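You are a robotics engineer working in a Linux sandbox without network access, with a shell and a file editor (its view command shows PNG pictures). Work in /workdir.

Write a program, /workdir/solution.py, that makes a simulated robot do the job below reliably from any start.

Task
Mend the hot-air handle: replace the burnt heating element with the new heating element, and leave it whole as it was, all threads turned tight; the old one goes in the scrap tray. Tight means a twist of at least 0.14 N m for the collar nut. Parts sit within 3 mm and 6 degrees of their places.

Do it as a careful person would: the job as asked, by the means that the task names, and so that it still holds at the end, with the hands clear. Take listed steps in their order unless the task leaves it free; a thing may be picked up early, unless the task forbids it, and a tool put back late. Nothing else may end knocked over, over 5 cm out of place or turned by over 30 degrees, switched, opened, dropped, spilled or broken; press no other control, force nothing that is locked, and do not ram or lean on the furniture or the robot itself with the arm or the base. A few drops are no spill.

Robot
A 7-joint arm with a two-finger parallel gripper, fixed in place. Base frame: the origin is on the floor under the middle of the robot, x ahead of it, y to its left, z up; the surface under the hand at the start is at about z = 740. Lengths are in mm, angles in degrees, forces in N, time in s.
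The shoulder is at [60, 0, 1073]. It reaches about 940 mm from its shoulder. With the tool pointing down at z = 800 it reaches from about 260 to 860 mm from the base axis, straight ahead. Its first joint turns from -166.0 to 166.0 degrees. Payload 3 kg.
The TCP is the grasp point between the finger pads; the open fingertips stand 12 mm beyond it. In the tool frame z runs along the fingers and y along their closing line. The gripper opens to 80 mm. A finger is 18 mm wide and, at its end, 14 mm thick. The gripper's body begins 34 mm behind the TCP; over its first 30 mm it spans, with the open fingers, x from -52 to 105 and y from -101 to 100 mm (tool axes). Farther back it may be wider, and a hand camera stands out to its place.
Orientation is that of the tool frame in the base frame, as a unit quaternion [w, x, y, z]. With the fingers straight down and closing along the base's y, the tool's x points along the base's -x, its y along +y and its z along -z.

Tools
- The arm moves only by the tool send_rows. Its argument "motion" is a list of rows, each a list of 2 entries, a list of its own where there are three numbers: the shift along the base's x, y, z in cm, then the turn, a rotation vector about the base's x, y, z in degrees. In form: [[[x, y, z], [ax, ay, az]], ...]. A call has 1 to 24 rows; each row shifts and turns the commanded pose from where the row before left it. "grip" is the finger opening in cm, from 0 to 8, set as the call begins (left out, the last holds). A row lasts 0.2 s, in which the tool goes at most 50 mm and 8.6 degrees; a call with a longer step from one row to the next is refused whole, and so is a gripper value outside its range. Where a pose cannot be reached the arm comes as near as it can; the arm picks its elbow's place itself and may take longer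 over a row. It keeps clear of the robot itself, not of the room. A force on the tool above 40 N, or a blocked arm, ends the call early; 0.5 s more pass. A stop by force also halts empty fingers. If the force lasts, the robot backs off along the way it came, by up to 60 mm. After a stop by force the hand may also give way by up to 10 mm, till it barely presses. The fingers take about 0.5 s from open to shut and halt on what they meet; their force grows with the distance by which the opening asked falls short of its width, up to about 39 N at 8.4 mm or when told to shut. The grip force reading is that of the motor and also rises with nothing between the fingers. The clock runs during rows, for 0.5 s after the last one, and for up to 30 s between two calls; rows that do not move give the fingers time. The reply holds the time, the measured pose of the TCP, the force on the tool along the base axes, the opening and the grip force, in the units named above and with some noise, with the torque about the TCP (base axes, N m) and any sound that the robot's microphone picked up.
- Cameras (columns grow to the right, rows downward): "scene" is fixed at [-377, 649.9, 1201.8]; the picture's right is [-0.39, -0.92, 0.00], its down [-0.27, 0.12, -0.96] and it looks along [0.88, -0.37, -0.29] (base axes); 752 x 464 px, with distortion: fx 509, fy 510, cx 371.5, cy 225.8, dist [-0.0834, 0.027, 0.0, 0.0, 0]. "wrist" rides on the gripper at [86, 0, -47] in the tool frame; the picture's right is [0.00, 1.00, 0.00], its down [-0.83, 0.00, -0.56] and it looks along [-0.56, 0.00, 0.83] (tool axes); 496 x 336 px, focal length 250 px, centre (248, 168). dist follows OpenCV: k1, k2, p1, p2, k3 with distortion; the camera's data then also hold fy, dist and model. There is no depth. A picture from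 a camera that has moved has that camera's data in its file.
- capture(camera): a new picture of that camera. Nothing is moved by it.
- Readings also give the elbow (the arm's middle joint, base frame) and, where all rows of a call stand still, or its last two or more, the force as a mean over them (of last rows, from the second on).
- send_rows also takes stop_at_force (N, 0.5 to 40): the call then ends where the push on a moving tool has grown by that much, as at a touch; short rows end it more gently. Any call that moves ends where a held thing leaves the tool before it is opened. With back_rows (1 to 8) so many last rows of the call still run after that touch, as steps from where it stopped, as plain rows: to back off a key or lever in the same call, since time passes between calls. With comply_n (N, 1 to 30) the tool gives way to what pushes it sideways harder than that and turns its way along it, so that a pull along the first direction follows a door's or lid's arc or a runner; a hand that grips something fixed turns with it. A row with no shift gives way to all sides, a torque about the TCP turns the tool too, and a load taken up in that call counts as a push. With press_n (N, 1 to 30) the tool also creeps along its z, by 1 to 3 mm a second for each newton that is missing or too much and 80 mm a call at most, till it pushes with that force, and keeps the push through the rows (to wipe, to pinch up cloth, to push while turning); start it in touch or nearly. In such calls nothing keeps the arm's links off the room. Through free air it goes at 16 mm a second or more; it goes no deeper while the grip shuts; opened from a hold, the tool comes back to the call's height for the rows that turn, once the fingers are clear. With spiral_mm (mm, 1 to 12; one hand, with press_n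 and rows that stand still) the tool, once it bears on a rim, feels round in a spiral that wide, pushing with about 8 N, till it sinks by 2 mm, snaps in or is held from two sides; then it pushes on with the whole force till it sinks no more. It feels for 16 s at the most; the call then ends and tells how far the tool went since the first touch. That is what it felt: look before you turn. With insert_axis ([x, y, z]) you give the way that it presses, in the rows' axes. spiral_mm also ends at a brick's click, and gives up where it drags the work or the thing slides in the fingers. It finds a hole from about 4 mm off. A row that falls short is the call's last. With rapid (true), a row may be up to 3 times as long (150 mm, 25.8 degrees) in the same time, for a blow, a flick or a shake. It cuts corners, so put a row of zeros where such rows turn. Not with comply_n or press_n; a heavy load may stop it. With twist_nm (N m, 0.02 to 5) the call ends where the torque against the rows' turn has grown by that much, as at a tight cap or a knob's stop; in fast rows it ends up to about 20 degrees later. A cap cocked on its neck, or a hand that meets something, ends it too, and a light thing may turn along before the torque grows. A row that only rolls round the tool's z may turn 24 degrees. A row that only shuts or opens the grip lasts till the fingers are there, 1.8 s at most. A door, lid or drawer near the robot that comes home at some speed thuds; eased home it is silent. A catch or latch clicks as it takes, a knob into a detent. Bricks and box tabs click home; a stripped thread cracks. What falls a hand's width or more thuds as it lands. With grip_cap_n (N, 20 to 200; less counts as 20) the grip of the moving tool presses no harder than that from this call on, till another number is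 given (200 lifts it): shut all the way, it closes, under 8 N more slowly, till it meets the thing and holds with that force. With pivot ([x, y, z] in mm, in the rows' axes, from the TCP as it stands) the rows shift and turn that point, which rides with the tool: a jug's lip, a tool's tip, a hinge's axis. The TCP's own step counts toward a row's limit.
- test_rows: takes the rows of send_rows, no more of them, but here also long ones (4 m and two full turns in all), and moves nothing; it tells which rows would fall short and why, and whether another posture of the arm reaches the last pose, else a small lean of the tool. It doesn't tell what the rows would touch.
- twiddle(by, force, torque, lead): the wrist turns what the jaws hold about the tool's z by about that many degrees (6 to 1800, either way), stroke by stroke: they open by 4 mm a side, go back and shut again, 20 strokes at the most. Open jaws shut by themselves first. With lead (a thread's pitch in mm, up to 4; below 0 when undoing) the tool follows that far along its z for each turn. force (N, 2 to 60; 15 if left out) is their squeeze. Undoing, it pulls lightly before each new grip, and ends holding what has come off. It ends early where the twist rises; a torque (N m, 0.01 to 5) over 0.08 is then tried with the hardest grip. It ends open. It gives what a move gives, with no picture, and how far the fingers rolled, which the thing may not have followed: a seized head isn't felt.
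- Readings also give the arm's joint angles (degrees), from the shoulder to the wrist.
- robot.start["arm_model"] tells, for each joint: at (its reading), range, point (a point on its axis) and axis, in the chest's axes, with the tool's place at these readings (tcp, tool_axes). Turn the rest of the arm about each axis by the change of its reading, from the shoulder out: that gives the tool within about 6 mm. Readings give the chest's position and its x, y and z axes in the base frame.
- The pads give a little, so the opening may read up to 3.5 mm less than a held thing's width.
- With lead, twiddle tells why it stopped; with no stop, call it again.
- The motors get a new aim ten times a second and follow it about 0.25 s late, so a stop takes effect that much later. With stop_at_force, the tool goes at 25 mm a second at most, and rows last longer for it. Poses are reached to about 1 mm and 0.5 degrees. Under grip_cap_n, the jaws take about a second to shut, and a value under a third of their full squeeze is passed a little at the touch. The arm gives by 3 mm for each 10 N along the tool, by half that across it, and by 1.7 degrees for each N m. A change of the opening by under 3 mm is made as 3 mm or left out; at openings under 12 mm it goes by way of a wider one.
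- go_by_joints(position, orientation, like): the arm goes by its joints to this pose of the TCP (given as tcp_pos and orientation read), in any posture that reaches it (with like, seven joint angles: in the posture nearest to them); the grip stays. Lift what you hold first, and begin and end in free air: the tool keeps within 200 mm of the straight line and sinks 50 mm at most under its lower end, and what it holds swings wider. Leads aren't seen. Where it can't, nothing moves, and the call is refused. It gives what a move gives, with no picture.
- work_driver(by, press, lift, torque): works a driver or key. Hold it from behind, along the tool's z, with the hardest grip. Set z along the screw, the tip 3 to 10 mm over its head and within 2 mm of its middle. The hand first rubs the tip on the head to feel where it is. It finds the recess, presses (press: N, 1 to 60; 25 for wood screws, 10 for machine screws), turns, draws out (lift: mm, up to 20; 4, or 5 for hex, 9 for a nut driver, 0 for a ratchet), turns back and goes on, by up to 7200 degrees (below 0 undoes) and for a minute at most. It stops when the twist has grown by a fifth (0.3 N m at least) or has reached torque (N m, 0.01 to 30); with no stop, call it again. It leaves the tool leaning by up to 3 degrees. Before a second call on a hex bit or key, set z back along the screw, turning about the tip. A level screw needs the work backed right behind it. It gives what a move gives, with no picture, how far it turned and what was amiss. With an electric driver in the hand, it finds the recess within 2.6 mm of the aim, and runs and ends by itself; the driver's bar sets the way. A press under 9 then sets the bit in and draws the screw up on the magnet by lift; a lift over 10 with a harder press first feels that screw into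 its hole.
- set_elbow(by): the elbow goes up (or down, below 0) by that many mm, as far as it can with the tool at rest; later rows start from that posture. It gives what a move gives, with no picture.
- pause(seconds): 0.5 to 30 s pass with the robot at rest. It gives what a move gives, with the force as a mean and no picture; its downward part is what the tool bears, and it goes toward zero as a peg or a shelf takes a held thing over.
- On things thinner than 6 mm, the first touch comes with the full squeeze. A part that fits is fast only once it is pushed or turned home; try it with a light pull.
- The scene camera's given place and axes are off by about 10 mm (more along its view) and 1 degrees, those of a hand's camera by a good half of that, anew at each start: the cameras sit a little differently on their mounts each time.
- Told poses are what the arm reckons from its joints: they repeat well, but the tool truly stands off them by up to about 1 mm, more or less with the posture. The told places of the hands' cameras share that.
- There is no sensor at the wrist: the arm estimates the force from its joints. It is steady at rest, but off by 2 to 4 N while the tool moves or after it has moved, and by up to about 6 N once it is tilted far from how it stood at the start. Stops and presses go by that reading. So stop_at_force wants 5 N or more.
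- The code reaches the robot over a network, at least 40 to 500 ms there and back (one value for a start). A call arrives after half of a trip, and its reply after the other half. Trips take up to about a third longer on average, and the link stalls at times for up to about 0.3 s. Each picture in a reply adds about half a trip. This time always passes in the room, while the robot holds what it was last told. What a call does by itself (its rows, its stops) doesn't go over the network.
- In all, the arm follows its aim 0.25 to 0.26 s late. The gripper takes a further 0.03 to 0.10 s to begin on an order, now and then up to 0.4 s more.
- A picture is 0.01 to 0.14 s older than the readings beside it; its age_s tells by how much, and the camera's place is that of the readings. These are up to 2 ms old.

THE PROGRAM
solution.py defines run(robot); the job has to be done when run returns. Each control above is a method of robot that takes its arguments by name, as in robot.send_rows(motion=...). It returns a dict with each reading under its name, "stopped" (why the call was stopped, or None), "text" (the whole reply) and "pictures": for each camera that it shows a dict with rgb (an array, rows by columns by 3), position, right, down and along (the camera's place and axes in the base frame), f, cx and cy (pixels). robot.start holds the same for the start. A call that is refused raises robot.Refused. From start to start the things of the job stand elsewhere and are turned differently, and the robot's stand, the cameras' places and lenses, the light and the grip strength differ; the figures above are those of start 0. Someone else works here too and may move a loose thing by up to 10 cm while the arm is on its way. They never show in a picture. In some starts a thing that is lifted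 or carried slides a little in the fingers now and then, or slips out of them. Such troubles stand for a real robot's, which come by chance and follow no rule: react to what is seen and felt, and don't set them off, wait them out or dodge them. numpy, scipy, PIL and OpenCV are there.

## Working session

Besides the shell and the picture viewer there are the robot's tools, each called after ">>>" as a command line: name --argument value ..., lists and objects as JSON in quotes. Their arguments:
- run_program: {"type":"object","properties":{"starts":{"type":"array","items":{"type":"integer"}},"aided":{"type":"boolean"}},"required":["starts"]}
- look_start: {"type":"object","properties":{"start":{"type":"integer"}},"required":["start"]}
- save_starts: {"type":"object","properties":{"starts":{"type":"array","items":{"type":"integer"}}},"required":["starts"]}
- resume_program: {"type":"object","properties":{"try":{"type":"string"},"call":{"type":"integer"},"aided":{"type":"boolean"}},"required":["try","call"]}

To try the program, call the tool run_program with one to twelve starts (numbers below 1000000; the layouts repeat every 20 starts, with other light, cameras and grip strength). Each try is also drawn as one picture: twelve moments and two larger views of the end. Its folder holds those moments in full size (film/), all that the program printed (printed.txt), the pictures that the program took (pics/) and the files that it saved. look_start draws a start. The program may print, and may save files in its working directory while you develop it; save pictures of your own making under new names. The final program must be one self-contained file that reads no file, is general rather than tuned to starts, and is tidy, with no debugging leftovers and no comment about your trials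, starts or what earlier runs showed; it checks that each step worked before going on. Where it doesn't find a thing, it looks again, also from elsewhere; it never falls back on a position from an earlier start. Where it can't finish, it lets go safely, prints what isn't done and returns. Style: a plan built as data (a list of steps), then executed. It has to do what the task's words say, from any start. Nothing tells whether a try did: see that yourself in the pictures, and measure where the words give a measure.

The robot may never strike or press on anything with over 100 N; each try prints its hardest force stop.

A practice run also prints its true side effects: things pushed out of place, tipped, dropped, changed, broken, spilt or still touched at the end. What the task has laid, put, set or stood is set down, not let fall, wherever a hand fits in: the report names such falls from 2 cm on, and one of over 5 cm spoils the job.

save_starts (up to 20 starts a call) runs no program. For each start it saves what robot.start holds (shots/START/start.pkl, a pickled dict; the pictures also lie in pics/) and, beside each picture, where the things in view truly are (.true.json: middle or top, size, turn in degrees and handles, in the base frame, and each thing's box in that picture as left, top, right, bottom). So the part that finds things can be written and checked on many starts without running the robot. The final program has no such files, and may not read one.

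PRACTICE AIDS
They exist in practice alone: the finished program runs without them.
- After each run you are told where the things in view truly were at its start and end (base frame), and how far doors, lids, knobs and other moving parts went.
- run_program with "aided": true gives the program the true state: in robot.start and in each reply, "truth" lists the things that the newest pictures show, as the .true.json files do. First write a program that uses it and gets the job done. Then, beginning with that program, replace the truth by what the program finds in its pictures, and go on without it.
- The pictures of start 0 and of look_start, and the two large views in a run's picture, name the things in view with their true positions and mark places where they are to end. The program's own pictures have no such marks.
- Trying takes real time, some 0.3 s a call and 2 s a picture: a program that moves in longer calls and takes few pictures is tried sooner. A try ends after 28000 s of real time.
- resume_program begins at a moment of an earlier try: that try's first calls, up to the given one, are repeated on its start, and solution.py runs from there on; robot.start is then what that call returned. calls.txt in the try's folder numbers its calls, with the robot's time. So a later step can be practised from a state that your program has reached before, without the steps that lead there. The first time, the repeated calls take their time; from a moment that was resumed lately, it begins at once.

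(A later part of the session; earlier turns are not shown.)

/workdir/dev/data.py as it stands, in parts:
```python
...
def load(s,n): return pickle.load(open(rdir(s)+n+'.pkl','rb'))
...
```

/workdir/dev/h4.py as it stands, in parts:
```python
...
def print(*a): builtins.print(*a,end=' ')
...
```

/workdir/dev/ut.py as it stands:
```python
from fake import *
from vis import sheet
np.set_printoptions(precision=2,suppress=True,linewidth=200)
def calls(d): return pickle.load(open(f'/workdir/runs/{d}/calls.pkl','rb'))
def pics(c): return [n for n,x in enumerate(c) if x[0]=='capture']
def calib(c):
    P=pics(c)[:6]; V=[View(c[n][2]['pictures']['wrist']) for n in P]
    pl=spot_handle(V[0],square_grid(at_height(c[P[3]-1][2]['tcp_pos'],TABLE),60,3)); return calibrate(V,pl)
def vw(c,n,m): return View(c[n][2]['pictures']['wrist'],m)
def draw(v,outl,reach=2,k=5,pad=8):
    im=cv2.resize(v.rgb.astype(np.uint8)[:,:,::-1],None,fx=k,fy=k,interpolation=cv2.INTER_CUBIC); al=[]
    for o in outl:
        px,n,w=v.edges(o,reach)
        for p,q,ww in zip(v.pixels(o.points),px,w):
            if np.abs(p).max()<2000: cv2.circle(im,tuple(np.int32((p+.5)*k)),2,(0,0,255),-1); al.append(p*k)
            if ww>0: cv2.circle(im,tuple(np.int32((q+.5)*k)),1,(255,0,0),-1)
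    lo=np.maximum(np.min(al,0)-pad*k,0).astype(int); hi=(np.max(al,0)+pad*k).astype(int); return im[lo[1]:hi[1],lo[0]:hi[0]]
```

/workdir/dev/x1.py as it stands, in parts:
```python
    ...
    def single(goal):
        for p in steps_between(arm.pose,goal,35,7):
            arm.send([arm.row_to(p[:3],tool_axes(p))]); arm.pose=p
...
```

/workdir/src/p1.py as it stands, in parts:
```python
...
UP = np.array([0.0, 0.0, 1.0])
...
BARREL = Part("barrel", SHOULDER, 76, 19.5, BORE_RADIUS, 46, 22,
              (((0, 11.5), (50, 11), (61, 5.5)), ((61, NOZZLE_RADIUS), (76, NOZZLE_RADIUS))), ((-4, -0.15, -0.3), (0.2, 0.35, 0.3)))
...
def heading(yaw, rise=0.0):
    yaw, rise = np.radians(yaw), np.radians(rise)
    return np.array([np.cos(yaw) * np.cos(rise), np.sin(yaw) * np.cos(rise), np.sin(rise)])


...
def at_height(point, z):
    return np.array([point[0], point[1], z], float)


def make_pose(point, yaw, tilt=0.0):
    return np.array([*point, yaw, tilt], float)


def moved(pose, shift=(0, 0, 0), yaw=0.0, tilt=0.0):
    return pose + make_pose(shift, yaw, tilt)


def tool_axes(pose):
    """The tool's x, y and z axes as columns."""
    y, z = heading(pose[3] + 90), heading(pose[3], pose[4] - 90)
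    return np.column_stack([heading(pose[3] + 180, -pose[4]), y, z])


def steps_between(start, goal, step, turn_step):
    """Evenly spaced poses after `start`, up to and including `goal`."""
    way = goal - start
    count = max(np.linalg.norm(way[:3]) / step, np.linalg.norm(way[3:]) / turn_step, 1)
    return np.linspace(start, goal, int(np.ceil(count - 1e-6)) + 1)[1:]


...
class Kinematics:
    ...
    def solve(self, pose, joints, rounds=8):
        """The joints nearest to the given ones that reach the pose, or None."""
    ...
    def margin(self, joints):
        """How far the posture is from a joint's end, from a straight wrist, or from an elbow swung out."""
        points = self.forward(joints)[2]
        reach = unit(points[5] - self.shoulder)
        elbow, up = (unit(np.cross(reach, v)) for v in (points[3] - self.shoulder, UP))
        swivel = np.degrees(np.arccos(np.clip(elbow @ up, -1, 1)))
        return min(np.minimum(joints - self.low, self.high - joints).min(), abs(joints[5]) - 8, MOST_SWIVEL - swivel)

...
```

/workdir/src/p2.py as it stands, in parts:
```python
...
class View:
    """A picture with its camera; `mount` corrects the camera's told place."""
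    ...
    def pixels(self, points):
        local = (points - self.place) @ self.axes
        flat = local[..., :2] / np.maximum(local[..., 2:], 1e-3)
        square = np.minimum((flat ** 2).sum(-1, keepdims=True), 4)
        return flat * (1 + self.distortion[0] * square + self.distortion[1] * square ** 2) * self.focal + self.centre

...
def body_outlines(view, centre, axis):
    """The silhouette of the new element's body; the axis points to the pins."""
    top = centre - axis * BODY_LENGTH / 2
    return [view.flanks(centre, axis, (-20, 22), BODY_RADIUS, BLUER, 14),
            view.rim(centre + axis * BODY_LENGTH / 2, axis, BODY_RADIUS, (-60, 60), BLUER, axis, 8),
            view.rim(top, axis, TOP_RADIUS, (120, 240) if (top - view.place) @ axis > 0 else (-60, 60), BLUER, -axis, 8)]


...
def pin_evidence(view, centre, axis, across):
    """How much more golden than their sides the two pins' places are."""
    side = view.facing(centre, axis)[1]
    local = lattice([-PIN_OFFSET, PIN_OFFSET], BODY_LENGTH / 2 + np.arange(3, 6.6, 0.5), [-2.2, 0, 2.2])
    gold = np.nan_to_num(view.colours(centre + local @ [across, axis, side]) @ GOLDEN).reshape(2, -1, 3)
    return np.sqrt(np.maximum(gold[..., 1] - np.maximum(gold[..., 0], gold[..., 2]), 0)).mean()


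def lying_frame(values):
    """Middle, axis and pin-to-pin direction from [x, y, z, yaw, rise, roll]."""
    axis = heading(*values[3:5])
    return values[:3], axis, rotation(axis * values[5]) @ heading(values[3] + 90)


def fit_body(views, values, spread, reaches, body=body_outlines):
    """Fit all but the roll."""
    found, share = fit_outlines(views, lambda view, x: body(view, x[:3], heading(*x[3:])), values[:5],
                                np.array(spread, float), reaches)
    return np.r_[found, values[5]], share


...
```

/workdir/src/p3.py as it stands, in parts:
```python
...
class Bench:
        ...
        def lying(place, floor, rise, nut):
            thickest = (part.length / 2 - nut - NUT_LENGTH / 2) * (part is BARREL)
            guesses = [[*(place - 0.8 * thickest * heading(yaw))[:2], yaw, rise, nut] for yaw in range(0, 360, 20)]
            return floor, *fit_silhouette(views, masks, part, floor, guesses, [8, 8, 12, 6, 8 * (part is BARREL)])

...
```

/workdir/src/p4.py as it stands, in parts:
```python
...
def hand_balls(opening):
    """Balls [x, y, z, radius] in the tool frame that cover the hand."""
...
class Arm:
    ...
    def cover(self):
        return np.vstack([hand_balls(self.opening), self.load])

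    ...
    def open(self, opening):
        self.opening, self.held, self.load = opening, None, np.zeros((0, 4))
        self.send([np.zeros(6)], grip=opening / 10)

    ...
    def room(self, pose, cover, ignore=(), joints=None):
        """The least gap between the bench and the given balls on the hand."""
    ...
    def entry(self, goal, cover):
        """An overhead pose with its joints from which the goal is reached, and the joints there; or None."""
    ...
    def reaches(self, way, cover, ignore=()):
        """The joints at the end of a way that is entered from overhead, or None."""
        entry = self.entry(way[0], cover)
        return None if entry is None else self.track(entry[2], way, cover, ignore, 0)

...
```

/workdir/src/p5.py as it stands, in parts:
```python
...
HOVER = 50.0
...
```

```bash
cd /workdir; sed -n 401,800p src/p5.py; cat dev/harness.py dev/rep.py
```

```text
    # ---- parts that lie

    def any_grips(self, lying):
        """Grips for a lying part, the plainest first: the opening, the skew, and the values for lying_grip."""
        part = lying.part
        options = lattice([0, 15, -15, 28, -28], [0, 15, -15, 30, -30, 45, -45], lying.holds, [0, 180], [9, 5.5, 2])
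        for skew, tilt, hold, flip, under in sorted(options, key=lambda o: abs(o[0]) + abs(o[1]) / 3 + abs(o[2]) / 2 - 4 * o[4]):
            if part is BARREL and (skew or not 0 <= tilt * heading(flip)[0] <= (15 if lying.by_nozzle else 45)):
                continue
            turned = lying.point(hold) + 3 * UP + np.outer(np.linspace(-28, 28, 7) - hold, heading(lying.yaw + skew))
            if skew and self.bench.clearance(turned, (part.name, "mat")).min() < part.width / 2:
                continue
            for play in (6, 4):
                opening = (lying.width + 24 * abs(heading(skew)[1])) / heading(skew)[0] + 2 * play
                if self.usable(lying_grip(lying, hold, flip + skew, tilt, under), opening, (part.name,), 0.4):
                    yield opening, skew, (hold, flip + skew, tilt, under)

    def lift_lying(self, lying, pose, opening):
        self.hover(pose, opening)
        self.arm.look()  # dbg
        self.take(lying.part, pose, lying.width, FIRM if lying.part is BARREL else GENTLE)
        self.arm.look()  # dbg
        self.arm.rise(40, 8)

    def relay(self, lying, places):
        """Lay a lying part at the first of some (point, heading) places that the hand reaches."""
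        arm, part = self.arm, lying.part
        opening, skew, (hold, yaw, tilt, under) = first(self.any_grips(lying), f"there is no room to grip the {part.name}")
        grip = lying_grip(lying, hold, yaw, tilt, under)
        under = min(under, lying.point(hold)[2] - lying.centre[2] + lying.rest - 1.5)
        goals = ((lying_grip(goal, hold, yaw - skew, tilt, under), goal) for goal in (lying.laid(*place) for place in places))
        pose, goal = first((found for found in goals if self.usable(found[0], lying.width + 9, (part.name,))),
                           f"there is no place to lay the {part.name}")
        print("grip", grip, opening, hold, skew, "lay", pose)  # dbg
        self.lift_lying(lying, grip, opening)
        arm.load = balls((np.array([goal.point(along) for along in (-20, 0, 20)]) - pose[:3]) @ tool_axes(pose), part.radius + 8)
        self.set_down(pose, 2, lying.width + 9)
        arm.rise(HOVER)
        return goal

    def open_places(self, lying, suits):
        """Places on the open table where a part would lie as a test wants it."""
        liked = self.bench.handle + np.array([-110, 130]) @ self.bench.axes
        spots = self.bench.free_spots(lying.part.length / 2 + 18)
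        for spot in sorted(spots, key=lambda spot: np.linalg.norm(spot - liked) + abs(np.linalg.norm(spot - self.base) - 540))[:60]:
            for twist in (-90, 90, -60, 60, -120, 120, 180, -30, 30, 0):
                yaw = bearing(spot - self.base) + twist
                if suits(lying.laid(spot, yaw)):
                    yield spot, yaw

    def raising_grips(self, lying, spare):
        """Grips near a lying part's top from which the hand can lean over until the part stands."""
        part = lying.part
        ways = [lying] if part is BARREL else [lying, lying._replace(yaw=lying.yaw + 180, rise=-lying.rise)]
        for way, under in itertools.product(ways, (9, 5.5)):
            pose = lying_grip(way, lying.holds[-1], 0, 20, under)
            if self.usable(pose, lying.width + 14, (part.name,), 0.4) and self.elbow_room(pose, part) > spare:
                yield way, pose

    def elbow_room(self, pose, part):
        """How far the hand stays from all but the table and the part."""
        points = pose[:3] + hand_balls(part.width + 14)[:, :3] @ tool_axes(pose).T
        return self.bench.clearance(points, (part.name,)).min()

    def stand_up(self, part):
        """Stand a lying barrel or sleeve on its foot."""
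        arm, bench, lying = self.arm, self.bench, self.bench.lying[part.name]
        if not any(self.raising_grips(lying, 0)):
            self.relay(lying, self.open_places(lying, lambda new: any(self.raising_grips(new, 20))))
            return
        lying, grip = next(self.raising_grips(lying, 0))
        foot = (lying.point(part.length / 2) - grip[:3]) @ tool_axes(grip)
        opening = lying.width + 24

        def poses():
            for lean, spot, twist in itertools.product((0, 7, 14), self.parking_spots()[:40], (180, 135, -135, 90, -90)):
                pose = make_pose(spot, bearing(spot - self.base) + twist, max(grip[4] - 90 - lying.rise + lean, -84))
                yield spot, moved(pose, -tool_axes(pose) @ foot)

        spot, pose = first((found for found in poses() if self.usable(found[1], opening, (part.name,), 2)
                            and self.elbow_room(found[1], part) > 12), f"there is no place to stand the {part.name}")
        print("raise", grip, pose)  # dbg
        self.lift_lying(lying, grip, lying.width + 14)
        arm.load = balls(np.linspace(0, 0.8, 4)[:, None] * foot, part.radius)
        self.set_down(pose, 8, opening)
        bench.stand(part.name, spot, part.radius, TABLE + part.length)
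        arm.look()  # dbg
        arm.go(moved(arm.pose, 15 * UP - 45 * tool_axes(arm.pose)[:, 2]), 8)

    # ---- the old element

    def tray(self):
        for shift in SURVEY_SHIFTS:
            if self.bench.tray is None:
                self.survey(shift)
        if self.bench.tray is None:
            raise Trouble("the scrap tray was not found")
        return self.bench.tray

    def tray_places(self):
        """Points and headings at which an element lies clear of the tray's walls, the most central first."""
        centre, yaw = self.tray()
        for twist, ahead, left in sorted(lattice(range(0, 360, 30), [-20, 0, 20], [-12, 0, 12]),
                                         key=lambda o: abs(wrap(o[0], 180)) / 4 + abs(o[1]) / 4 + abs(o[2]) / 2):
            middle = at_height(centre + ahead * heading(yaw) + left * heading(yaw + 90), TRAY_FLOOR)
            axis = middle + UP * 10 + np.outer(np.linspace(-27, 27, 5), heading(yaw + twist))
            if self.bench.clearance(axis, ("tray floor", OLD_ELEMENT.name)).min() > 11:
                yield middle, yaw + twist

    def leaning_pose(self, part, places):
        """A pose in which an element held by its top leans on the floor, so that it lies down at one of the places."""
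        poses = (make_pose(middle - 27 * heading(yaw) + UP * 1.5, yaw, tilt) for tilt in (-40, -30, -20) for middle, yaw in places)
        poses = (moved(pose, -part.grip * tool_axes(pose)[:, 2]) for pose in poses)
        return first((pose for pose in poses if self.usable(pose, part.width + 10, spare=3)), f"there is no place for the {part.name}")

    def lean_in_tray(self, part):
        for _ in range(2):
            pose = self.leaning_pose(part, list(self.tray_places()))
            self.arm.travel(moved(pose, UP * HOVER))
            if self.bench.tray_is_there(self.arm.look()):
                self.set_down(pose, 4, part.width + 10)
                return self.arm.rise(HOVER)
            self.bench.tray = None
        raise Trouble("the scrap tray is not where it was seen")

    def scrap_old_element(self):
        bench, part = self.bench, OLD_ELEMENT
        self.look_for(part)
        if part in self.on_handle:
            self.take_off(part)
            self.lean_in_tray(part)
        else:
            lying = bench.lying[part.name]
            if bench.floor(lying.centre) == TRAY_FLOOR and (abs(lying.rise) < 12 or not any(self.any_grips(lying))):
                return
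            self.relay(lying, self.tray_places())
        view = self.look_at([at_height(bench.tray[0], TRAY_TOP)], self.arm.pose[3], 180, (), -20, 160)
        if view is None or not bench.tray_holds(view, part):
            raise Trouble("the old element is not seen in the scrap tray")

    # ---- the new element

    def find_holes(self):
        top = at_height(self.bench.handle, SOCKET_TOP)
        for yaw in (0, 90, -90):
            view = self.look_at([top], self.bench.yaw + yaw, 45, HANDLE, -20)
            if view is not None:
                _, self.holes, share = fit_socket([view], top)
                print("holes", self.holes - self.bench.yaw, share)  # dbg
                if share > 0.6:
                    return
        raise Trouble("the socket's holes were not seen")

    def note_element(self, element):
        self.bench.lay(Lying(NEW_ELEMENT, element[:3], element[3]))
        return self.bench.lying[NEW_ELEMENT.name]

    def locate_element(self):
        """[x, y, z, yaw, rise, roll] of the lying element, from two close pictures."""
        ignore, lying = (NEW_ELEMENT.name,), self.bench.lying[NEW_ELEMENT.name]
        ends = np.array([lying.point(along) for along in (-24, 0, 24)]) + 4 * UP
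        views = [self.look_at(ends, self.bench.yaw, 180, ignore)]
        facing = self.arm.pose[3]
        for side in sorted((75, -75), key=lambda side: abs(wrap(facing + side - self.bench.yaw))):
            if views[0] is not None and len(views) < 2:
                views += filter(None, [self.look_at(ends, facing + side, 30, ignore)])
        element = views[0] and fit_lying_element(views, lying.centre, lying.yaw)
        if element is None:
            self.lose(NEW_ELEMENT, "is not where it was seen")
        return element

    def pick_way(self, centre, pin_yaw):
        """Two viewpoints, a pose overhead and the leaning grip from which the element can be turned upright."""
        point = at_height(centre + PICK_ALONG * heading(pin_yaw), TABLE + fingertip_drop(PICK_TILT) + 1.3)
        grip = make_pose(point, pin_yaw + 180, PICK_TILT)
        views = [moved(grip, 32 * UP - 42 * heading(pin_yaw) + side * 30 * heading(pin_yaw + 90)) for side in (1, -1)]
        return [*views, moved(grip, HOVER * UP), grip]

    def can_pick(self, lying, spare):
        """Whether the element lies on the bare table with room to roll it and to grip it leaning."""
        way, cover = self.pick_way(lying.centre, lying.yaw), hand_balls(PICK_OPENING + 4)
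        if (abs(lying.centre[2] - TABLE - BODY_RADIUS) > 1.5 or self.elbow_room(way[-1], lying.part) < spare
                or self.bench.clearance(lying.centre + np.outer([-24, 0, 28], heading(lying.yaw)), (lying.part.name,)).min() < 22):
            return False
        joints = self.arm.reaches(way, cover, (lying.part.name,))
        return joints is not None and self.arm.kinematics.margin(joints) > 20

    def plug_poses(self, held, socket):
        """Both poses in which the held element's pins just touch their holes."""
        centre, axis, across = held
        tilt = np.degrees(np.arctan2(axis[0], axis[2]))
        yaw = self.holes - bearing(tool_axes(make_pose(socket, 0, tilt)) @ across)
        for pose in (make_pose(socket, yaw, tilt), make_pose(socket, yaw + 180, tilt)):
            yield moved(pose, -tool_axes(pose) @ (centre + axis * (BODY_LENGTH / 2 + PIN_LENGTH)))

    def plug_pose(self, held):
        """How much play the arm has in the better of them, and that pose."""
        plays = [(0, 0, None)]
        for pose in self.plug_poses(held, at_height(self.bench.handle, SOCKET_TOP)):
            joints = self.arm.reaches([moved(pose, UP * 35), moved(pose, -UP * 4)], hand_balls(PICK_OPENING), HANDLE)
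            if joints is not None:
                plays.append((self.arm.kinematics.margin(joints), len(plays), pose))
        return max(plays)[::2]

    def measure_element(self, element):
        """Measure the element from the posture in which it is gripped."""
        views = []
        for pose in self.pick_way(element[:3], element[3])[:2]:
            self.arm.travel(pose)
            views.append(self.arm.look())
        found = fit_lying_element(views, element[:3], element[3])
        if found is None or abs(wrap(found[3] - element[3])) > 20:
            self.lose(NEW_ELEMENT, "is no longer where it was")
        element, share = fit_element(views, found, [1, 1, 1, 1, 0.2, 8])
        print("stereo", element, share)  # dbg
        self.note_element(element)
        return element

    def roll_element(self, element, angle):
        """Roll the element about its axis under the shut fingertips."""
        arm, way = self.arm, -BODY_RADIUS * np.radians(angle) * heading(element[3] + 90)
        pose = make_pose(element[:3] - way / 2 + UP * (BODY_RADIUS + fingertip_drop(PICK_TILT)), element[3] + 180, PICK_TILT)
        arm.travel(moved(pose, UP * 20))
        arm.close(GENTLE)
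        if self.touch_down(pose, 3):
            arm.slide(moved(arm.pose, -UP * 1.5))
            arm.slide(moved(arm.pose, 2 * way), 2)
        arm.rise(20, 3)
        arm.open(PICK_OPENING)
        return element + np.r_[way, 0, 0, angle]

    def ready_element(self):
        """Lay and roll the element so that its pins can be seen apart in the hand and brought over their holes."""
        element = self.locate_element()
        lying = self.note_element(element)
        if not self.can_pick(lying, 6):
            self.bench.lay(self.relay(lying, self.open_places(lying, lambda new: self.can_pick(new, 25))))
            element = self.locate_element()

        def play(roll, doubt):
            grip = self.pick_way(element[:3], element[3])[-1]
            return min(self.plug_pose(in_hand(np.r_[element[:5], roll + k * doubt], grip[:3], tool_axes(grip)))[0] for k in (-1, 1))

        for _ in range(5):
            element = self.measure_element(element)
            roll = wrap(element[5], 180)
            if abs(abs(roll) - PICK_ROLL) < 13 and play(roll, 6) > 14:
                return element
            goal = max((PICK_ROLL, -PICK_ROLL), key=lambda goal: min(play(goal, 10), 22) - abs(wrap(goal - roll, 180)) / 100)
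            element = self.roll_element(element, wrap(goal - roll, 180))
        raise Trouble("the new element does not roll as it should")

    def plug_element(self, element):
        """Pick the lying element up, turn it upright and set its pins in the socket."""
        arm, grip = self.arm, self.pick_way(element[:3], element[3])[-1]
        self.hover(grip, PICK_OPENING)
        self.take(NEW_ELEMENT, grip, NEW_ELEMENT.width, FULL)
        first_view, hand = arm.look(), (arm.tcp, arm.axes)
        element, share = fit_held_element([first_view], element)
        print("held", element, share)  # dbg
        held = in_hand(element, *hand)
        pose = self.plug_pose(held)[1]
        if share < 0.6 or pose is None:
            raise Trouble("the new element does not sit well in the fingers")
        arm.rise(40, 8)
        arm.look()  # dbg
        arm.load = balls(held[0] + np.outer([-24, 0, 24], held[1]), 10)
        views = []
        for side in (1, -1):
            arm.travel(moved(pose, 35 * UP + side * 30 * heading(pose[3] + 90)))
            views.append(arm.look())
        socket, _, share = fit_socket(views, at_height(self.bench.handle, SOCKET_TOP), self.holes)
        print("socket", socket - self.bench.handle, _ - self.holes, share, pose)  # dbg
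        if share < 0.7:
            raise Trouble("the socket was not seen well")
        for view in views:  # measure the element again, as if the hand had not moved
            view.place, view.axes = first_view.place, first_view.axes
        element, share = fit_held_element(views, element)
        print("held again", element, share)  # dbg
        if share > 0.55:
            held = in_hand(element, *hand)
        pose = arm.near(min(self.plug_poses(held, socket), key=lambda other: abs(wrap(other[3] - pose[3]))))
        arm.go(moved(pose, 25 * UP))
        if not self.feel_in(pose, 4.5, 0.7, 0.45, 14):
            raise Trouble("the pins did not find their holes")
        arm.open(PICK_OPENING)
        self.restack({NEW_ELEMENT})
        arm.go(moved(arm.pose, 10 * UP - 55 * tool_axes(arm.pose)[:, 2]), 12)

    def press_element(self):
        """Push on the element's top with the shut fingertips until it snaps home."""
        arm, part = self.arm, NEW_ELEMENT
        pose = self.upright_pose(at_height(self.bench.handle, part.seat + part.length + fingertip_drop(0)), 0, ("stack",))
        arm.travel(moved(pose, UP * 30))
        arm.close(GENTLE)
        if not self.touch_down(pose, 5):
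            self.restack(set())
            raise Trouble("the new element does not stand in the socket")
        print("top", arm.tcp - pose[:3])  # dbg
        before = arm.lift
        for _ in range(20):
            if arm.sounds[-1:] == ["snap"] or arm.lift - before > 28:
                break
            arm.slide(moved(arm.pose, -UP), 0.5)
        print("pressed", arm.sounds, arm.tcp - pose[:3], arm.lift - before)  # dbg
        home = arm.sounds[-1:] == ["snap"] or arm.tcp[2] < pose[2] + 1.2
        arm.rise(40, 6)
        if not home:
            raise Trouble("the new element does not go home")
        arm.sounds.clear()

    def fit_new_element(self):
        self.look_for(NEW_ELEMENT)
        if NEW_ELEMENT not in self.on_handle:
            self.plug_element(self.ready_element())
        self.press_element()

    def check_element(self):
        """If the element was heard to come loose under the sleeve or the barrel, go back and press it again."""
        if "pop" in self.arm.sounds:
            for part in (BARREL, SLEEVE):
                if part in self.on_handle:
                    self.set_aside(part)
            self.press_element()
        for part in (SLEEVE, BARREL):
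            if part not in self.on_handle:
                self.put_back(part)
        if "pop" in self.arm.sounds:
            raise Trouble("the new element has come loose")

    def finish(self):
        self.arm.withdraw()


PLAN = [
    ("find the handle and map the bench", Job.find_handle),
    ("unscrew the collar nut", Job.unscrew_nut),
    ("see what has moved meanwhile", Job.survey),
    ("stand the barrel aside, with the nut on it", Job.set_aside, BARREL),
    ("stand the sleeve aside", Job.set_aside, SLEEVE),
    ("lay the burnt element in the scrap tray", Job.scrap_old_element),
    ("see what has moved meanwhile", Job.survey),
    ("look how the socket's holes lie", Job.find_holes),
    ("plug the new element in and press it home", Job.fit_new_element),
    ("put the sleeve back", Job.put_back, SLEEVE),
    ("put the barrel back", Job.put_back, BARREL),
    ("make sure that the element has stayed home", Job.check_element),
    ("screw the collar nut tight", Job.tighten_nut),
    ("take the hand clear", Job.finish),
]
ATTEMPTS = 8


def carry_out(job, step, arguments):
    """Do one step, getting clear and beginning it again after trouble; returns whether it was done."""
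    for _ in range(ATTEMPTS):
        try:
            step(job, *arguments)
            return True
        except (Trouble, job.robot.Refused) as trouble:
            print(f"Trouble: {trouble}.")
        for _ in range(3):
            try:
                job.get_clear()
                break
            except (Trouble, job.robot.Refused) as trouble:
                print(f"Trouble in getting clear: {trouble}.")
    return False


def run(robot):
    warnings.simplefilter("ignore", RuntimeWarning)
    job = Job(robot)
    for index, (_, step, *arguments) in enumerate(PLAN):
        if not carry_out(job, step, arguments):
            print("Stopped. Not done: " + "; ".join(title for title, *_ in PLAN[index:]) + ".")
            return
    print("The handle is mended.")


# ======== dev harness
import pickle, os, sys, time, traceback, builtins
np.set_printoptions(precision=1, suppress=True, linewidth=200)
class Rec:
    def __init__(s, robot, replay=None):
        s.r = robot; s.calls = []; s.replay = replay or []
        s.start = s.replay[0][2] if s.replay else robot.start
        s.calls.append(('start', {}, s.start)); s.Refused = robot.Refused; s.log = open('log.txt', 'w')
    def __getattr__(s, name):
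        def f(**k):
            n = len(s.calls)
            if n < len(s.replay):
                assert s.replay[n][0] == name, (n, name, s.replay[n][0])
                r = s.replay[n][2]
            else:
                try: r = getattr(s.r, name)(**k)
                except s.Refused as e:
                    s.log.write(f'{n} {name} REFUSED {e}\n'); raise
            s.calls.append((name, k, r))
            fr = sys._getframe(1); st = []
            while fr and len(st) < 6:
                if fr.f_code.co_name not in ('run', '_run', '<module>', 'send', 'follow'): st.append(fr.f_code.co_name)
                else:
                    if fr.f_code.co_name in ('run', '_run'): break
                fr = fr.f_back
            kk = {a: b for a, b in k.items() if a not in ('motion', 'position', 'orientation', 'like')}
            if name == 'capture':
                tr = [(t['name'][:12], t['centre'], t['yaw'], t.get('tilt')) for t in r.get('truth') or [] if any(w in t['name'] for w in ('element', 'nut', 'barrel', 'sleeve'))]
                s.log.write(f"{n} PIC {'<'.join(st)} {tr}\n")
            else:
                s.log.write(f"{n} t{r['t']} {'<'.join(st)} {kk} p{r['tcp_pos']} F{r['ft_force']} Tz{r['ft_torque'][2]} w{r['gripper_width']} q{np.int32(r['joint angles'])} {r['stopped'] or ''} {r.get('heard') or ''}\n")
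            s.log.flush(); return r
        return f
_run = run
def run(robot):
    replay = pickle.load(open(REPLAY[0] + '/calls.pkl', 'rb'))[:REPLAY[1] + 1] if REPLAY else None
    rec = Rec(robot, replay)
    def pr(*a):
        rec.log.write('## ' + ' '.join(str(x) for x in a) + '\n')
        if a and str(a[0]).startswith(SHOW): builtins.print(*a)
    globals()['print'] = pr
    try: _run(rec)
    except Exception: builtins.print(traceback.format_exc()[-900:])
    finally:
        if hasattr(robot, 'send_rows'): pickle.dump(rec.calls, open('calls.pkl', 'wb'))
REPLAY = None
SHOW = ('Stopped', 'Trouble', 'The handle')
"""offline replay of a try's calls through the current sources: rep.py TRY [N]"""
import sys,pickle,os
d='/workdir/runs/'+sys.argv[1]
src=''.join(open(f'/workdir/src/p{i}.py').read() for i in (1,2,3,4,5))
open('/tmp/all.py','w').write(src); exec(compile(src,'/tmp/all.py','exec'))
np.set_printoptions(precision=2,suppress=True,linewidth=200)
class End(Exception): pass
class Rep:
    class Refused(Exception): pass
    def __init__(s,n=None): s.c=pickle.load(open(d+'/calls.pkl','rb'))[:n]; s.start=s.c[0][2]; s.n=0
    def __getattr__(s,name):
        def f(**k):
            s.n+=1
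            if s.n>=len(s.c): raise End
            assert s.c[s.n][0]==name,(s.n,name,s.c[s.n][0]); return s.c[s.n][2]
        return f
_J=Job.__init__
def J(s,r): _J(s,r); globals()['job']=s
Job.__init__=J
def go(n=None):
    global R; R=Rep(n)
    try: run(R)
    except End: pass
if __name__=='__main__':
    go(int(sys.argv[2])+1 if len(sys.argv)>2 and sys.argv[2].isdigit() else None)
    if sys.argv[-1].endswith('.py'): exec(open(sys.argv[-1]).read())
```

```bash
cd /workdir; ls runs | grep 029; grep -n "Trouble" runs/029_start10/log.txt | head -3; grep -n "Trouble" runs/029_start11/log.txt | head -3; cat > dev/i1.py <<'EOF'
b=job.bench; arm=job.arm; part=BARREL
print(b.handle,b.yaw,b.posts, list(b.obstacles))
place,_,top=b.posts['barrel']
pt=at_height(place, top - part.length + part.grip)
for tw in (0, 30, -30, 60, -60, 90, -90, 135, -135, 180):
    pose=make_pose(pt,b.yaw+tw); cover=hand_balls(42)
    placed = pose[:3] + cover[:, :3] @ tool_axes(pose).T
    print(tw, {n:round(float((d(placed)-cover[:,3]).min()),1) for n,d in b.obstacles.items() if (d(placed)-cover[:,3]).min()<10}, arm.entry(moved(pose,UP*HOVER),cover) is not None, arm.reaches([moved(pose, UP * HOVER), pose], cover, ('barrel',)))
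EOF
N=$(grep -B1 -m1 "Trouble" runs/029_start10/log.txt | head -1 | cut -d' ' -f1); echo $N; grep -B6 -m1 "Trouble" runs/029_start10/log.txt | cut -c1-200
```

```text
029_start10
029_start11
029_start12
029_start13
029_start14
029_start15
029_start16
029_start17
029_start18
029_start19
344:## Trouble: there is no room for the hand.
347:## Trouble: there is no room for the hand.
348:## Trouble: there is no room for the hand.
343:## Trouble: there is no room for the hand.
346:## Trouble: there is no room for the hand.
347:## Trouble: there is no room for the hand.
318
## in [-0.1 -0.5 -8.4]
315 t540.9 slide<touch_down<put_back<carry_out {'stop_at_force': 7} p[219.9, 531.9, 898.0] F[-0.5, 1.6, -0.4] Tz0.02 w17.7 q[ 88  16 -15 126   6  38  23]  
316 t543.2 slide<touch_down<put_back<carry_out {'stop_at_force': 5} p[219.7, 532.1, 894.7] F[-1.0, -0.7, 1.6] Tz0.03 w17.7 q[ 88  16 -15 126   7  38  23] stopped in row 8: the force on the tool change
## seated [ 0.1  0.2 -0.3] [] -0.048847205448994256
317 t544.3 open<put_back<carry_out {'grip': 3.8} p[219.7, 532.0, 894.7] F[-1.1, -0.7, 1.1] Tz0.03 w37.7 q[ 88  16 -15 126   7  38  23]  
318 t546.0 slide<go<put_back<carry_out {} p[219.7, 532.0, 945.0] F[2.3, -0.1, -2.7] Tz-0.27 w37.7 q[ 88  11 -15 124   4  44  25]  
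## Trouble: there is no room for the hand.
```

```bash
cd /workdir; python dev/rep.py 029_start10 318 dev/i1.py 2>&1 | tail -12 | cut -c1-250; N=$(grep -B1 -m1 "Trouble" runs/029_start11/log.txt | head -1 | cut -d' ' -f1);  python dev/rep.py 029_start11 $N dev/i1.py 2>&1 | tail -12 | cut -c1-250
```

```text
Trouble: there is no room for the hand.
[219.63 531.91 740.  ] 45.104661447127484 {'barrel': (array([191.25, 432.38, 816.  ]), 19.5, 816.0), 'stack': (array([219.63, 531.91, 740.  ]), 12, 912.0)} ['plate', 'stand', 'grip', 'card', 'tray', 'tray floor', 'clutter', 'beyond', 'barrel', 'mat',
0 {'barrel': -1.5} True None
30 {'barrel': -1.5} True None
-30 {'grip': -4.6, 'barrel': -1.5, 'stack': 4.4} True None
60 {'barrel': -1.5} True None
-60 {'grip': -22.9, 'barrel': -1.5, 'stack': -13.9} False None
90 {'grip': -7.6, 'barrel': -1.5, 'stack': 1.4} True None
-90 {'grip': -7.6, 'barrel': -1.5, 'stack': 1.4} False None
135 {'grip': -22.5, 'barrel': -1.5, 'stack': -13.5} False None
-135 {'grip': -9.5, 'barrel': -1.5, 'stack': -0.5} False None
180 {'barrel': -1.5} True None
Trouble: there is no room for the hand.
[255.69 567.37 740.  ] 44.99262216373003 {'barrel': (array([212.96, 425.24, 816.  ]), 19.5, 816.0), 'stack': (array([255.69, 567.37, 740.  ]), 12, 912.0)} ['plate', 'stand', 'grip', 'card', 'tray', 'tray floor', 'clutter', 'beyond', 'barrel', 'mat', 
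0 {'barrel': -1.5} True None
30 {'barrel': -1.5} True None
-30 {'barrel': -1.5} True None
60 {'barrel': -1.5} True None
-60 {'barrel': -1.5} True None
90 {'barrel': -1.5} True None
-90 {'barrel': -1.5} False None
135 {'barrel': -1.5} True None
-135 {'barrel': -1.5} True None
180 {'barrel': -1.5} True None
```

```bash
cd /workdir; cat > dev/i1.py <<'EOF'
b=job.bench; arm=job.arm; part=BARREL; K=arm.kinematics
place,_,top=b.posts['barrel']
pt=at_height(place, top - part.length + part.grip)
print(np.linalg.norm(pt[:2]-job.base[:2]))
for tw in (0, 30, -30, 180):
    pose=make_pose(pt,b.yaw+tw); cover=hand_balls(42)
    e=arm.entry(moved(pose,UP*HOVER),cover); j=e[2]
    for p in steps_between(moved(pose,UP*HOVER),pose,20,7):
        j=K.solve(p,j); print(tw,p,j,K.margin(j),arm.room(p,cover,('barrel',),j))
print(K.low,K.high)
EOF
python dev/rep.py 029_start10 318 dev/i1.py 2>&1 | tail -14 | cut -c1-250; grep -n "park" runs/029_start10/log.txt | head -12 | cut -c1-200
```

```text
451.8952440893622
0 [191.25 432.38 819.33  45.1    0.  ] [ 73.1   13.95  -0.   146.32   0.    19.72  28.  ] 11.719880147031066 24.82294702400597
0 [191.25 432.38 802.67  45.1    0.  ] [ 73.1   16.84  -0.   145.85  -0.    17.3   28.  ] 9.304061988457349 24.82294702400597
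0 [191.25 432.38 786.    45.1    0.  ] [ 73.1   19.78  -0.   145.24  -0.    14.97  28.  ] 6.972840715406047 24.82294702400597
30 [191.25 432.38 819.33  75.1    0.  ] [ 73.1   13.96  -0.   146.32  -0.    19.72  -2.  ] 11.721784755558588 25.506235376284998
30 [191.25 432.38 802.67  75.1    0.  ] [ 73.1   16.84  -0.   145.84  -0.    17.31  -2.  ] 9.306130523944333 25.506235376284998
30 [191.25 432.38 786.    75.1    0.  ] [ 73.1   19.78  -0.   145.23  -0.    14.98  -2.  ] 6.975067012808822 25.506235376284998
-30 [191.25 432.38 819.33  15.1    0.  ] [ 73.1   13.95  -0.   146.32   0.    19.72  58.  ] 11.717786886824229 2.342517014263586
-30 [191.25 432.38 802.67  15.1    0.  ] [ 73.1   16.84  -0.   145.85  -0.    17.3   58.  ] 9.301790309624906 -4.632878321299454
-30 [191.25 432.38 786.    15.1    0.  ] [ 73.1   19.78  -0.   145.24  -0.    14.97  58.  ] 6.9703973463212225 -4.632878321299454
180 [191.25 432.38 819.33 225.1    0.  ] [  73.1    13.95    0.    146.32   -0.     19.72 -151.98] 11.718472342742213 11.225390308790594
180 [191.25 432.38 802.67 225.1    0.  ] [  73.1    16.84    0.    145.85   -0.01   17.3  -151.98] 9.30254627961597 11.225390308790594
180 [191.25 432.38 786.   225.1    0.  ] [  73.1    19.78    0.    145.24   -0.01   14.97 -151.98] 6.971221259769077 11.225390308790594
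[-164.  -99. -164.   28. -164.  -33. -209.] [164.  99. 164. 174. 164. 179. 119.]
130:130 t243.9 slide<go<travel<set_down<park<set_aside {} p[219.3, 531.4, 986.4] F[-0.2, -0.4, -1.0] Tz-0.27 w22.1 q[ 64   6   9 123  -1  49  29]  
131:131 t245.4 slide<go<travel<set_down<park<set_aside {} p[191.1, 432.3, 985.4] F[0.2, 0.1, -2.9] Tz-0.1 w22.1 q[ 63  -9   9 143   2  46  26]  
132:132 t247.3 slide<go<travel<set_down<park<set_aside {} p[191.5, 432.8, 835.5] F[0.9, 1.2, -0.7] Tz0.07 w22.1 q[ 66  11   5 146  -2  22  29]  
133:133 t248.5 look<set_down<park<set_aside<carry_out {'seconds': 0.5} p[191.5, 432.8, 835.8] F[0.9, 1.2, -0.7] Tz0.07 w22.1 q[ 66  11   5 146  -2  22  29]  
134:134 PIC look<set_down<park<set_aside<carry_out [('steel barrel', [193.0, 433.0, 828.0], -45.0, 0), ('new heating ', [132.0, 673.0, 750.0], -75.0, 95), ('collar nut', [192.0, 432.0, 788.0], -26.0, 
135:135 t252.1 slide<touch_down<set_down<park<set_aside<carry_out {'stop_at_force': 7} p[191.5, 432.9, 790.0] F[0.6, -0.4, 0.0] Tz0.14 w22.1 q[ 67  19   4 145  -4  15  31]  
136:136 t254.4 slide<touch_down<set_down<park<set_aside<carry_out {'stop_at_force': 5} p[191.4, 432.5, 786.0] F[0.0, -0.2, -1.4] Tz0.15 w22.1 q[ 67  19   4 145  -4  15  31] stopped in row 8: the force
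138:137 t255.5 open<set_down<park<set_aside<carry_out {'grip': 4.2} p[191.4, 432.5, 786.0] F[0.0, -0.3, -1.7] Tz0.13 w42.1 q[ 67  19   4 145  -4  15  31]  
139:138 t257.2 slide<go<park<set_aside<carry_out {} p[190.9, 432.9, 835.4] F[0.6, 0.3, -1.2] Tz-0.1 w42.1 q[ 67  11   5 146  -3  22  30]  
140:139 t258.4 look<check_standing<park<set_aside<carry_out {'seconds': 0.5} p[190.9, 432.9, 835.2] F[0.7, 0.3, -1.2] Tz-0.11 w42.1 q[ 67  11   5 146  -3  22  30]  
141:140 PIC look<check_standing<park<set_aside<carry_out [('steel barrel', [192.0, 432.0, 778.0], -45.0, 0), ('new heating ', [132.0, 673.0, 750.0], -75.0, 95), ('collar nut', [192.0, 432.0, 749.0], -
156:154 t280.8 slide<go<travel<set_down<park<set_aside {} p[64.1, 475.5, 867.1] F[0.7, -0.1, -1.9] Tz0.09 w18.2 q[ 69   9  19 142  -6  28 -40]  
```

```bash
cd /workdir; grep -n "##" runs/029_start13/log.txt | cut -c1-170 | sed -n 1,40p; echo; grep -n "##" runs/029_start19/log.txt | cut -c1-170 | sed -n 5,30p
```

```text
188:## touch [ 0.1  0.1 -0.1]
193:## bore [0.1 0.2] 1.0
211:## touch [-0.1 -0.3 -0.2]
216:## bore [-0.5 -0. ] 0.72
234:## tray 0.89 0.0
240:## touch [-0.3  0.3 -1.2]
246:## in tray 561
268:## holes 90.2030467294514 1.0
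276:## lying [443.2 767.4 748.1 283.1   0.1   5. ] 4.73 0.89 0.27
277:## Trouble: there is no room to grip the new element.
286:## lying [443.3 767.6 747.7 283.3  -0.2   0. ] 6.17 0.88 0.23
287:## Trouble: there is no room to grip the new element.
296:## lying [443.2 767.1 748.  283.    0.    0. ] 6.31 0.86 0.4
297:## grip [445.8 749.4 759.9 435.   15. ] 41.74957712021108 15.0 -28.0 lay [209.7 613.3 759.4 167.9  15. ]
314:## touch [-0.  -0.5  0.9]
323:## lying [188.7 611.2 748.  -12.   -0.2  40. ] 3.77 0.99 0.19
330:## lying [189.2 610.8 747.2 -12.1  -0.   45. ] 4.36 0.89 0.19
331:## stereo [189.2 610.7 747.1 -12.2  -0.2  45.5] 0.9117647058823529
346:## lying [187.5 602.9 747.3 -12.   -0.1 -70. ] 4.42 0.9 0.2
347:## stereo [187.5 602.8 747.3 -12.3  -0.7 -72.9] 0.8897058823529411
362:## lying [186.7 600.  747.4 -12.1  -0.1 -45. ] 3.64 0.95 0.15
363:## stereo [186.7 600.  747.4 -12.1  -0.2 -49. ] 0.9264705882352942
371:## held [186.7 599.4 747.4 -12.1  -0.2 -52. ] 0.8571428571428571
381:## socket [ -0.6  -0.7 121.5] -0.17023278673141817 1.0 [370.3 602.6 887.6 173.1  44.8]
382:## held again [188.8 599.9 747.4 -14.4  -0.2 -53.3] 0.5119047619047619
387:## in [ 0.  -0.2 -4.2]
394:## top [0.4 0.1 2.1]
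404:## pressed ['pop', 'snap'] [ 0.5 -0.   0.8] 14.3
410:## bore [0.4 0.3] 1.0
421:## in [ 0.2 -0.  -7.7]
424:## seated [ 0.2  0.3 -0.7] [] -0.28788716106439166
432:## bore [-0.7  0. ] 1.0
443:## in [-0.3  0.4 -8.6]
446:## seated [ 0.   0.2 -0.1] [] -0.2874278960916044
554:## twists 1080 0.0 -0.04 0.04 0.02 0.07 0.06 -0.07 -0.03 -0.1 0.04 0.09 -0.04 0.07 0.02 0.05 0.17 -0.06 -0.09 0.33
560:## The handle is mended.

181:## tray 0.79 0.0
187:## touch [-1.1  0.1 -1.1]
193:## in tray 668
215:## holes 89.84546494973527 1.0
222:## lying [329.3 743.5 747.5  71.4  -1.1  70. ] 0.36 0.75 0.32
223:## Trouble: the new element is not where it was seen.
244:## found new element [239.5 642.4 750.1] [69.4 -6.3  0. ] 0.07 [6 5 5]
251:## lying [329.3 743.5 747.5  71.6  -1.1  60. ] 0.5 0.72 0.27
252:## Trouble: the new element is not where it was seen.
275:## found new element [318.9 216.1 747.7] [11.8  0.6  0. ] 0.45 [41 35 28]
282:## lying [329.8 744.6 747.4 252.3  -0.5   0. ] 6.18 0.81 0.67
283:## grip [327.4 737.  753.9 432.3   0. ] 27.0 8.0 0.0 lay [199.6 543.5 754.  166.4   0. ]
300:## touch [0.1 0.1 0.4]
309:## lying [191.6 545.5 747.5 -13.5  -0.3   5. ] 4.43 0.99 0.3
316:## lying [191.7 545.1 747.2 -13.7   0.1   0. ] 4.44 0.93 0.23
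317:## stereo [191.7 545.1 747.2 -13.9  -0.2  -2.6] 0.9558823529411765
332:## lying [191.5 544.6 747.3 -13.8  -0.4   0. ] 4.55 0.99 0.26
333:## stereo [191.5 544.6 747.4 -13.9  -0.5   2.7] 0.9779411764705882
348:## lying [193.1 551.8 747.4 -13.8  -0.1 -50. ] 4.14 1.0 0.21
349:## stereo [193.1 551.8 747.4 -13.7  -0.2 -49.2] 0.9411764705882353
357:## held [193.4 551.5 747.4 -13.8  -0.2 -50.9] 0.9285714285714286
368:## socket [ -0.1  -0.1 121. ] -0.25323432932523815 1.0 [370.  531.3 888.7 173.9  44.8]
369:## held again [194.1 551.3 747.4 -13.3  -0.2 -51.2] 0.9404761904761905
374:## in [ 0.4 -0.5 -4.9]
381:## top [0.5 0.4 1.6]
390:## pressed ['pop', 'snap'] [0.5 0.4 0.5] 13.4
```

```bash
cd /workdir; grep -n "PIC.*locate" runs/029_start19/log.txt | cut -c1-150 | head -6;  grep -n "PIC.*locate" runs/029_start13/log.txt | cut -c1-150 | head -6; cat dev/sh.py | head -30
```

```text
218:210 PIC look<look_at<locate_element<ready_element<fit_new_element<carry_out [('steel barrel', [334.0, 376.0, 778.0], -45.0, 0), ('new heating ', [
221:213 PIC look<look_at<locate_element<ready_element<fit_new_element<carry_out [('steel barrel', [334.0, 376.0, 778.0], -45.0, 0), ('new heating ', [
247:236 PIC look<look_at<locate_element<ready_element<fit_new_element<carry_out [('steel barrel', [334.0, 376.0, 778.0], -45.0, 0), ('new heating ', [
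250:239 PIC look<look_at<locate_element<ready_element<fit_new_element<carry_out [('steel barrel', [334.0, 376.0, 778.0], -45.0, 0), ('new heating ', [
278:264 PIC look<look_at<locate_element<ready_element<fit_new_element<carry_out [('steel barrel', [334.0, 376.0, 778.0], -45.0, 0), ('new heating ', [
281:267 PIC look<look_at<locate_element<ready_element<fit_new_element<carry_out [('steel barrel', [334.0, 376.0, 778.0], -45.0, 0), ('new heating ', [
272:264 PIC look<look_at<locate_element<ready_element<fit_new_element<carry_out [('steel barrel', [334.0, 447.0, 778.0], -45.0, 0), ('new heating ', [
275:267 PIC look<look_at<locate_element<ready_element<fit_new_element<carry_out [('steel barrel', [334.0, 447.0, 778.0], -45.0, 0), ('new heating ', [
282:272 PIC look<look_at<locate_element<ready_element<fit_new_element<carry_out [('steel barrel', [334.0, 447.0, 778.0], -45.0, 0), ('new heating ', [
285:275 PIC look<look_at<locate_element<ready_element<fit_new_element<carry_out [('steel barrel', [334.0, 447.0, 778.0], -45.0, 0), ('new heating ', [
292:280 PIC look<look_at<locate_element<ready_element<fit_new_element<carry_out [('steel barrel', [334.0, 447.0, 778.0], -45.0, 0), ('new heating ', [
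295:283 PIC look<look_at<locate_element<ready_element<fit_new_element<carry_out [('steel barrel', [334.0, 447.0, 778.0], -45.0, 0), ('new heating ', [
# sh.py TRY cols scale crop n...
from ut import *
c=calls(sys.argv[1]); cols=int(sys.argv[2]); k=float(sys.argv[3]); x0,y0,x1,y1=map(int,sys.argv[4].split(',')) if ',' in sys.argv[4] else (0,0,2000,2000)
ims=[]
for n in map(int,sys.argv[5:]):
    im=list(c[n][2]['pictures'].values())[0]['rgb'][y0:y1,x0:x1,::-1]
    if 'wrist' in c[n][2]['pictures']: im=im[::-1,::-1]
    im=cv2.resize(im,None,fx=k,fy=k,interpolation=cv2.INTER_CUBIC); cv2.putText(im,str(n),(3,14),0,.5,(0,0,255),1); ims.append(im)
sheet(ims,'/workdir/dev/m0.png',cols,1600)
```

```bash
cd /workdir/dev; python sh.py 029_start19 2 1.3 all 210 213 264 267; cp m0.png m1.png; python sh.py 029_start13 2 1.3 all 264 267; grep -n "^210 PIC" ../runs/029_start19/log.txt | cut -c100-260
```

```text
334.0, 376.0, 778.0], -45.0, 0), ('new heating ', [329.0, 741.0, 747.0], 162.0, 90), ('collar nut', [334.0, 376.0, 749.0], -25.0, 0)]
```

View /workdir/dev/m1.png

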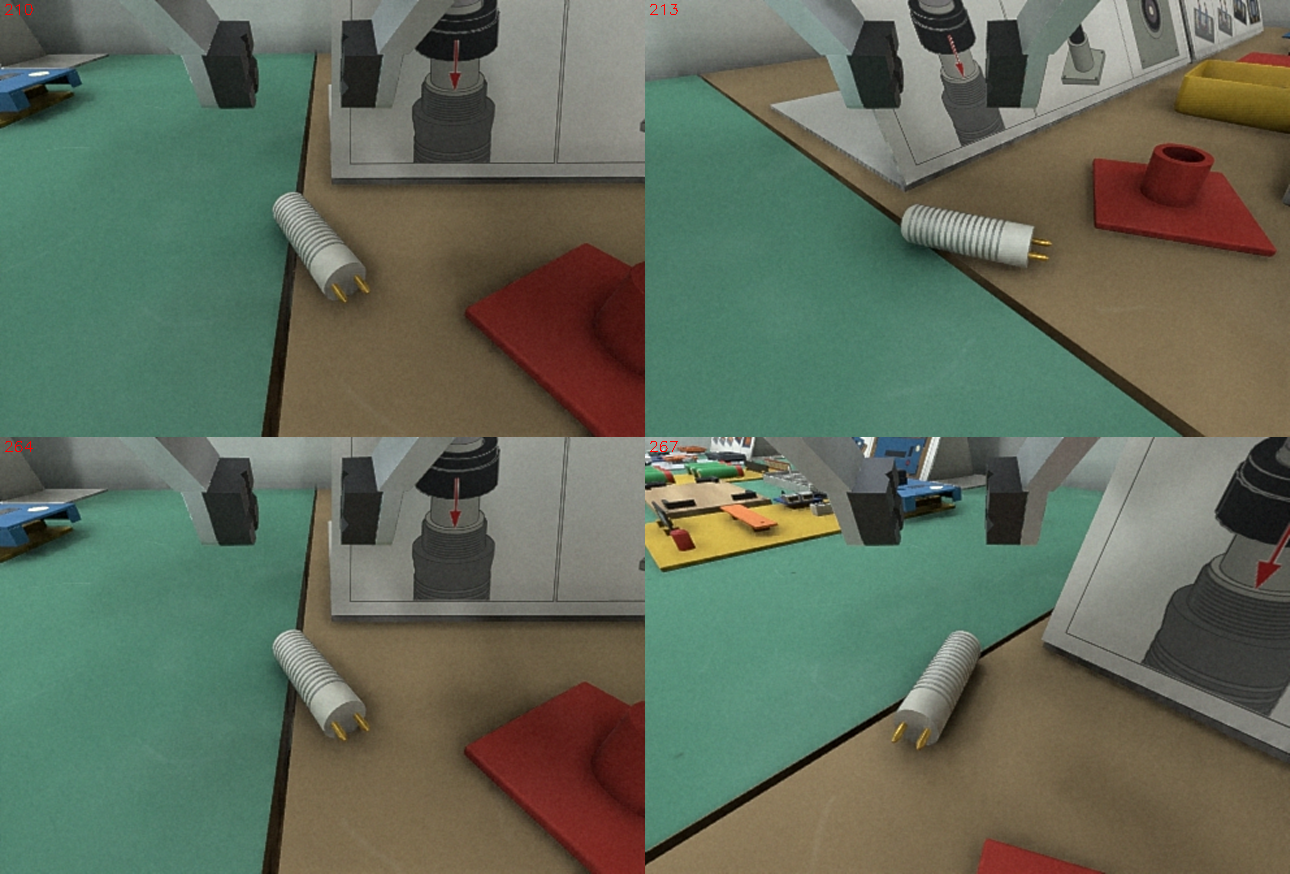

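View /workdir/dev/m0.png

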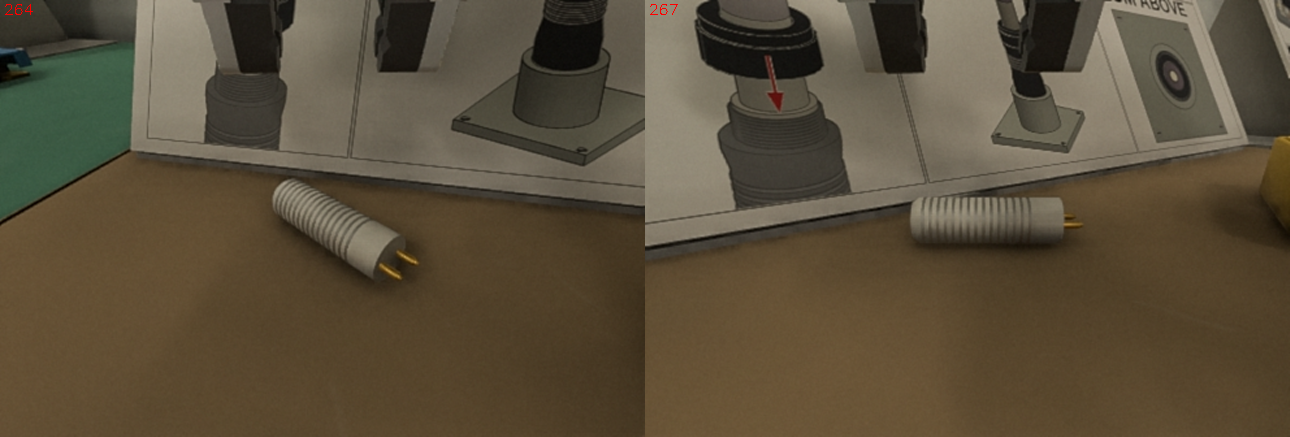

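```bash
cd /workdir; cat > dev/i2.py <<'EOF'
import sys
c=pickle.load(open(d+'/calls.pkl','rb'))
ns=[210,213]
views=[View(c[n][2]['pictures']['wrist'],job.arm.mount) for n in ns]
l=job.bench.lying['new element']; print(l[1:])
out=[]
for flip in (0,180):
    values, share = fit_body(views, [*l.centre, l.yaw + flip, 0, 0], [6, 6, 1.5, 6, 1], (12, 7, 4, 2))
    singles = [fit_body([view], values, [1, 1, 0.01, 1, 0.01], (3, 2))[0] for view in views]
    print(values,share,singles)
    print(np.array([[pin_evidence(view, *lying_frame(np.r_[single[:5], roll])) for view, single in zip(views, singles)] for roll in range(-90,90,15)]).T)
    for v in views:
        im=cv2.resize(v.rgb.astype(np.uint8),None,fx=4,fy=4,interpolation=cv2.INTER_CUBIC)
        for o in body_outlines(v,values[:3],heading(*values[3:5])):
            for p in v.pixels(o.points): cv2.circle(im,tuple(np.int32((p+.5)*4)),2,(255,0,0),-1)
        p=np.int32(v.pixels(values[:3])*4); out.append(im[p[1]-220:p[1]+220,p[0]-300:p[0]+300,::-1])
cv2.imwrite('dev/m0.png',np.vstack([np.hstack(out[:2]),np.hstack(out[2:])]))
EOF
python dev/rep.py 029_start19 212 dev/i2.py 2>&1 | tail -7 | cut -c1-250
```

```text
(array([331.25, 750.88, 747.5 ]), np.float64(67.5), 0.0, 7.5, 0.0)
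[329.3  743.53 747.55  71.43  -1.09   0.  ] 0.75 [array([329.2 , 743.4 , 747.55,  71.6 ,  -1.09,   0.  ]), array([329.49, 743.93, 747.55,  71.21,  -1.09,   0.  ])]
[[0.15 0.11 0.37 0.33 0.37 0.21 0.42 0.14 0.04 0.05 0.41 0.6 ]
 [0.   0.   0.   0.01 0.   0.   0.09 0.02 0.   0.04 0.   0.  ]]
[332.94 755.19 747.61 252.14   0.13   0.  ] 0.6363636363636364 [array([332.9 , 755.2 , 747.61, 252.22,   0.13,   0.  ]), array([332.98, 755.18, 747.61, 252.12,   0.13,   0.  ])]
[[0.17 0.21 0.2  0.38 0.35 0.12 0.24 0.28 0.18 0.15 0.38 0.44]
 [0.05 0.04 0.09 0.   0.1  0.13 0.1  0.01 0.   0.   0.   0.  ]]
```

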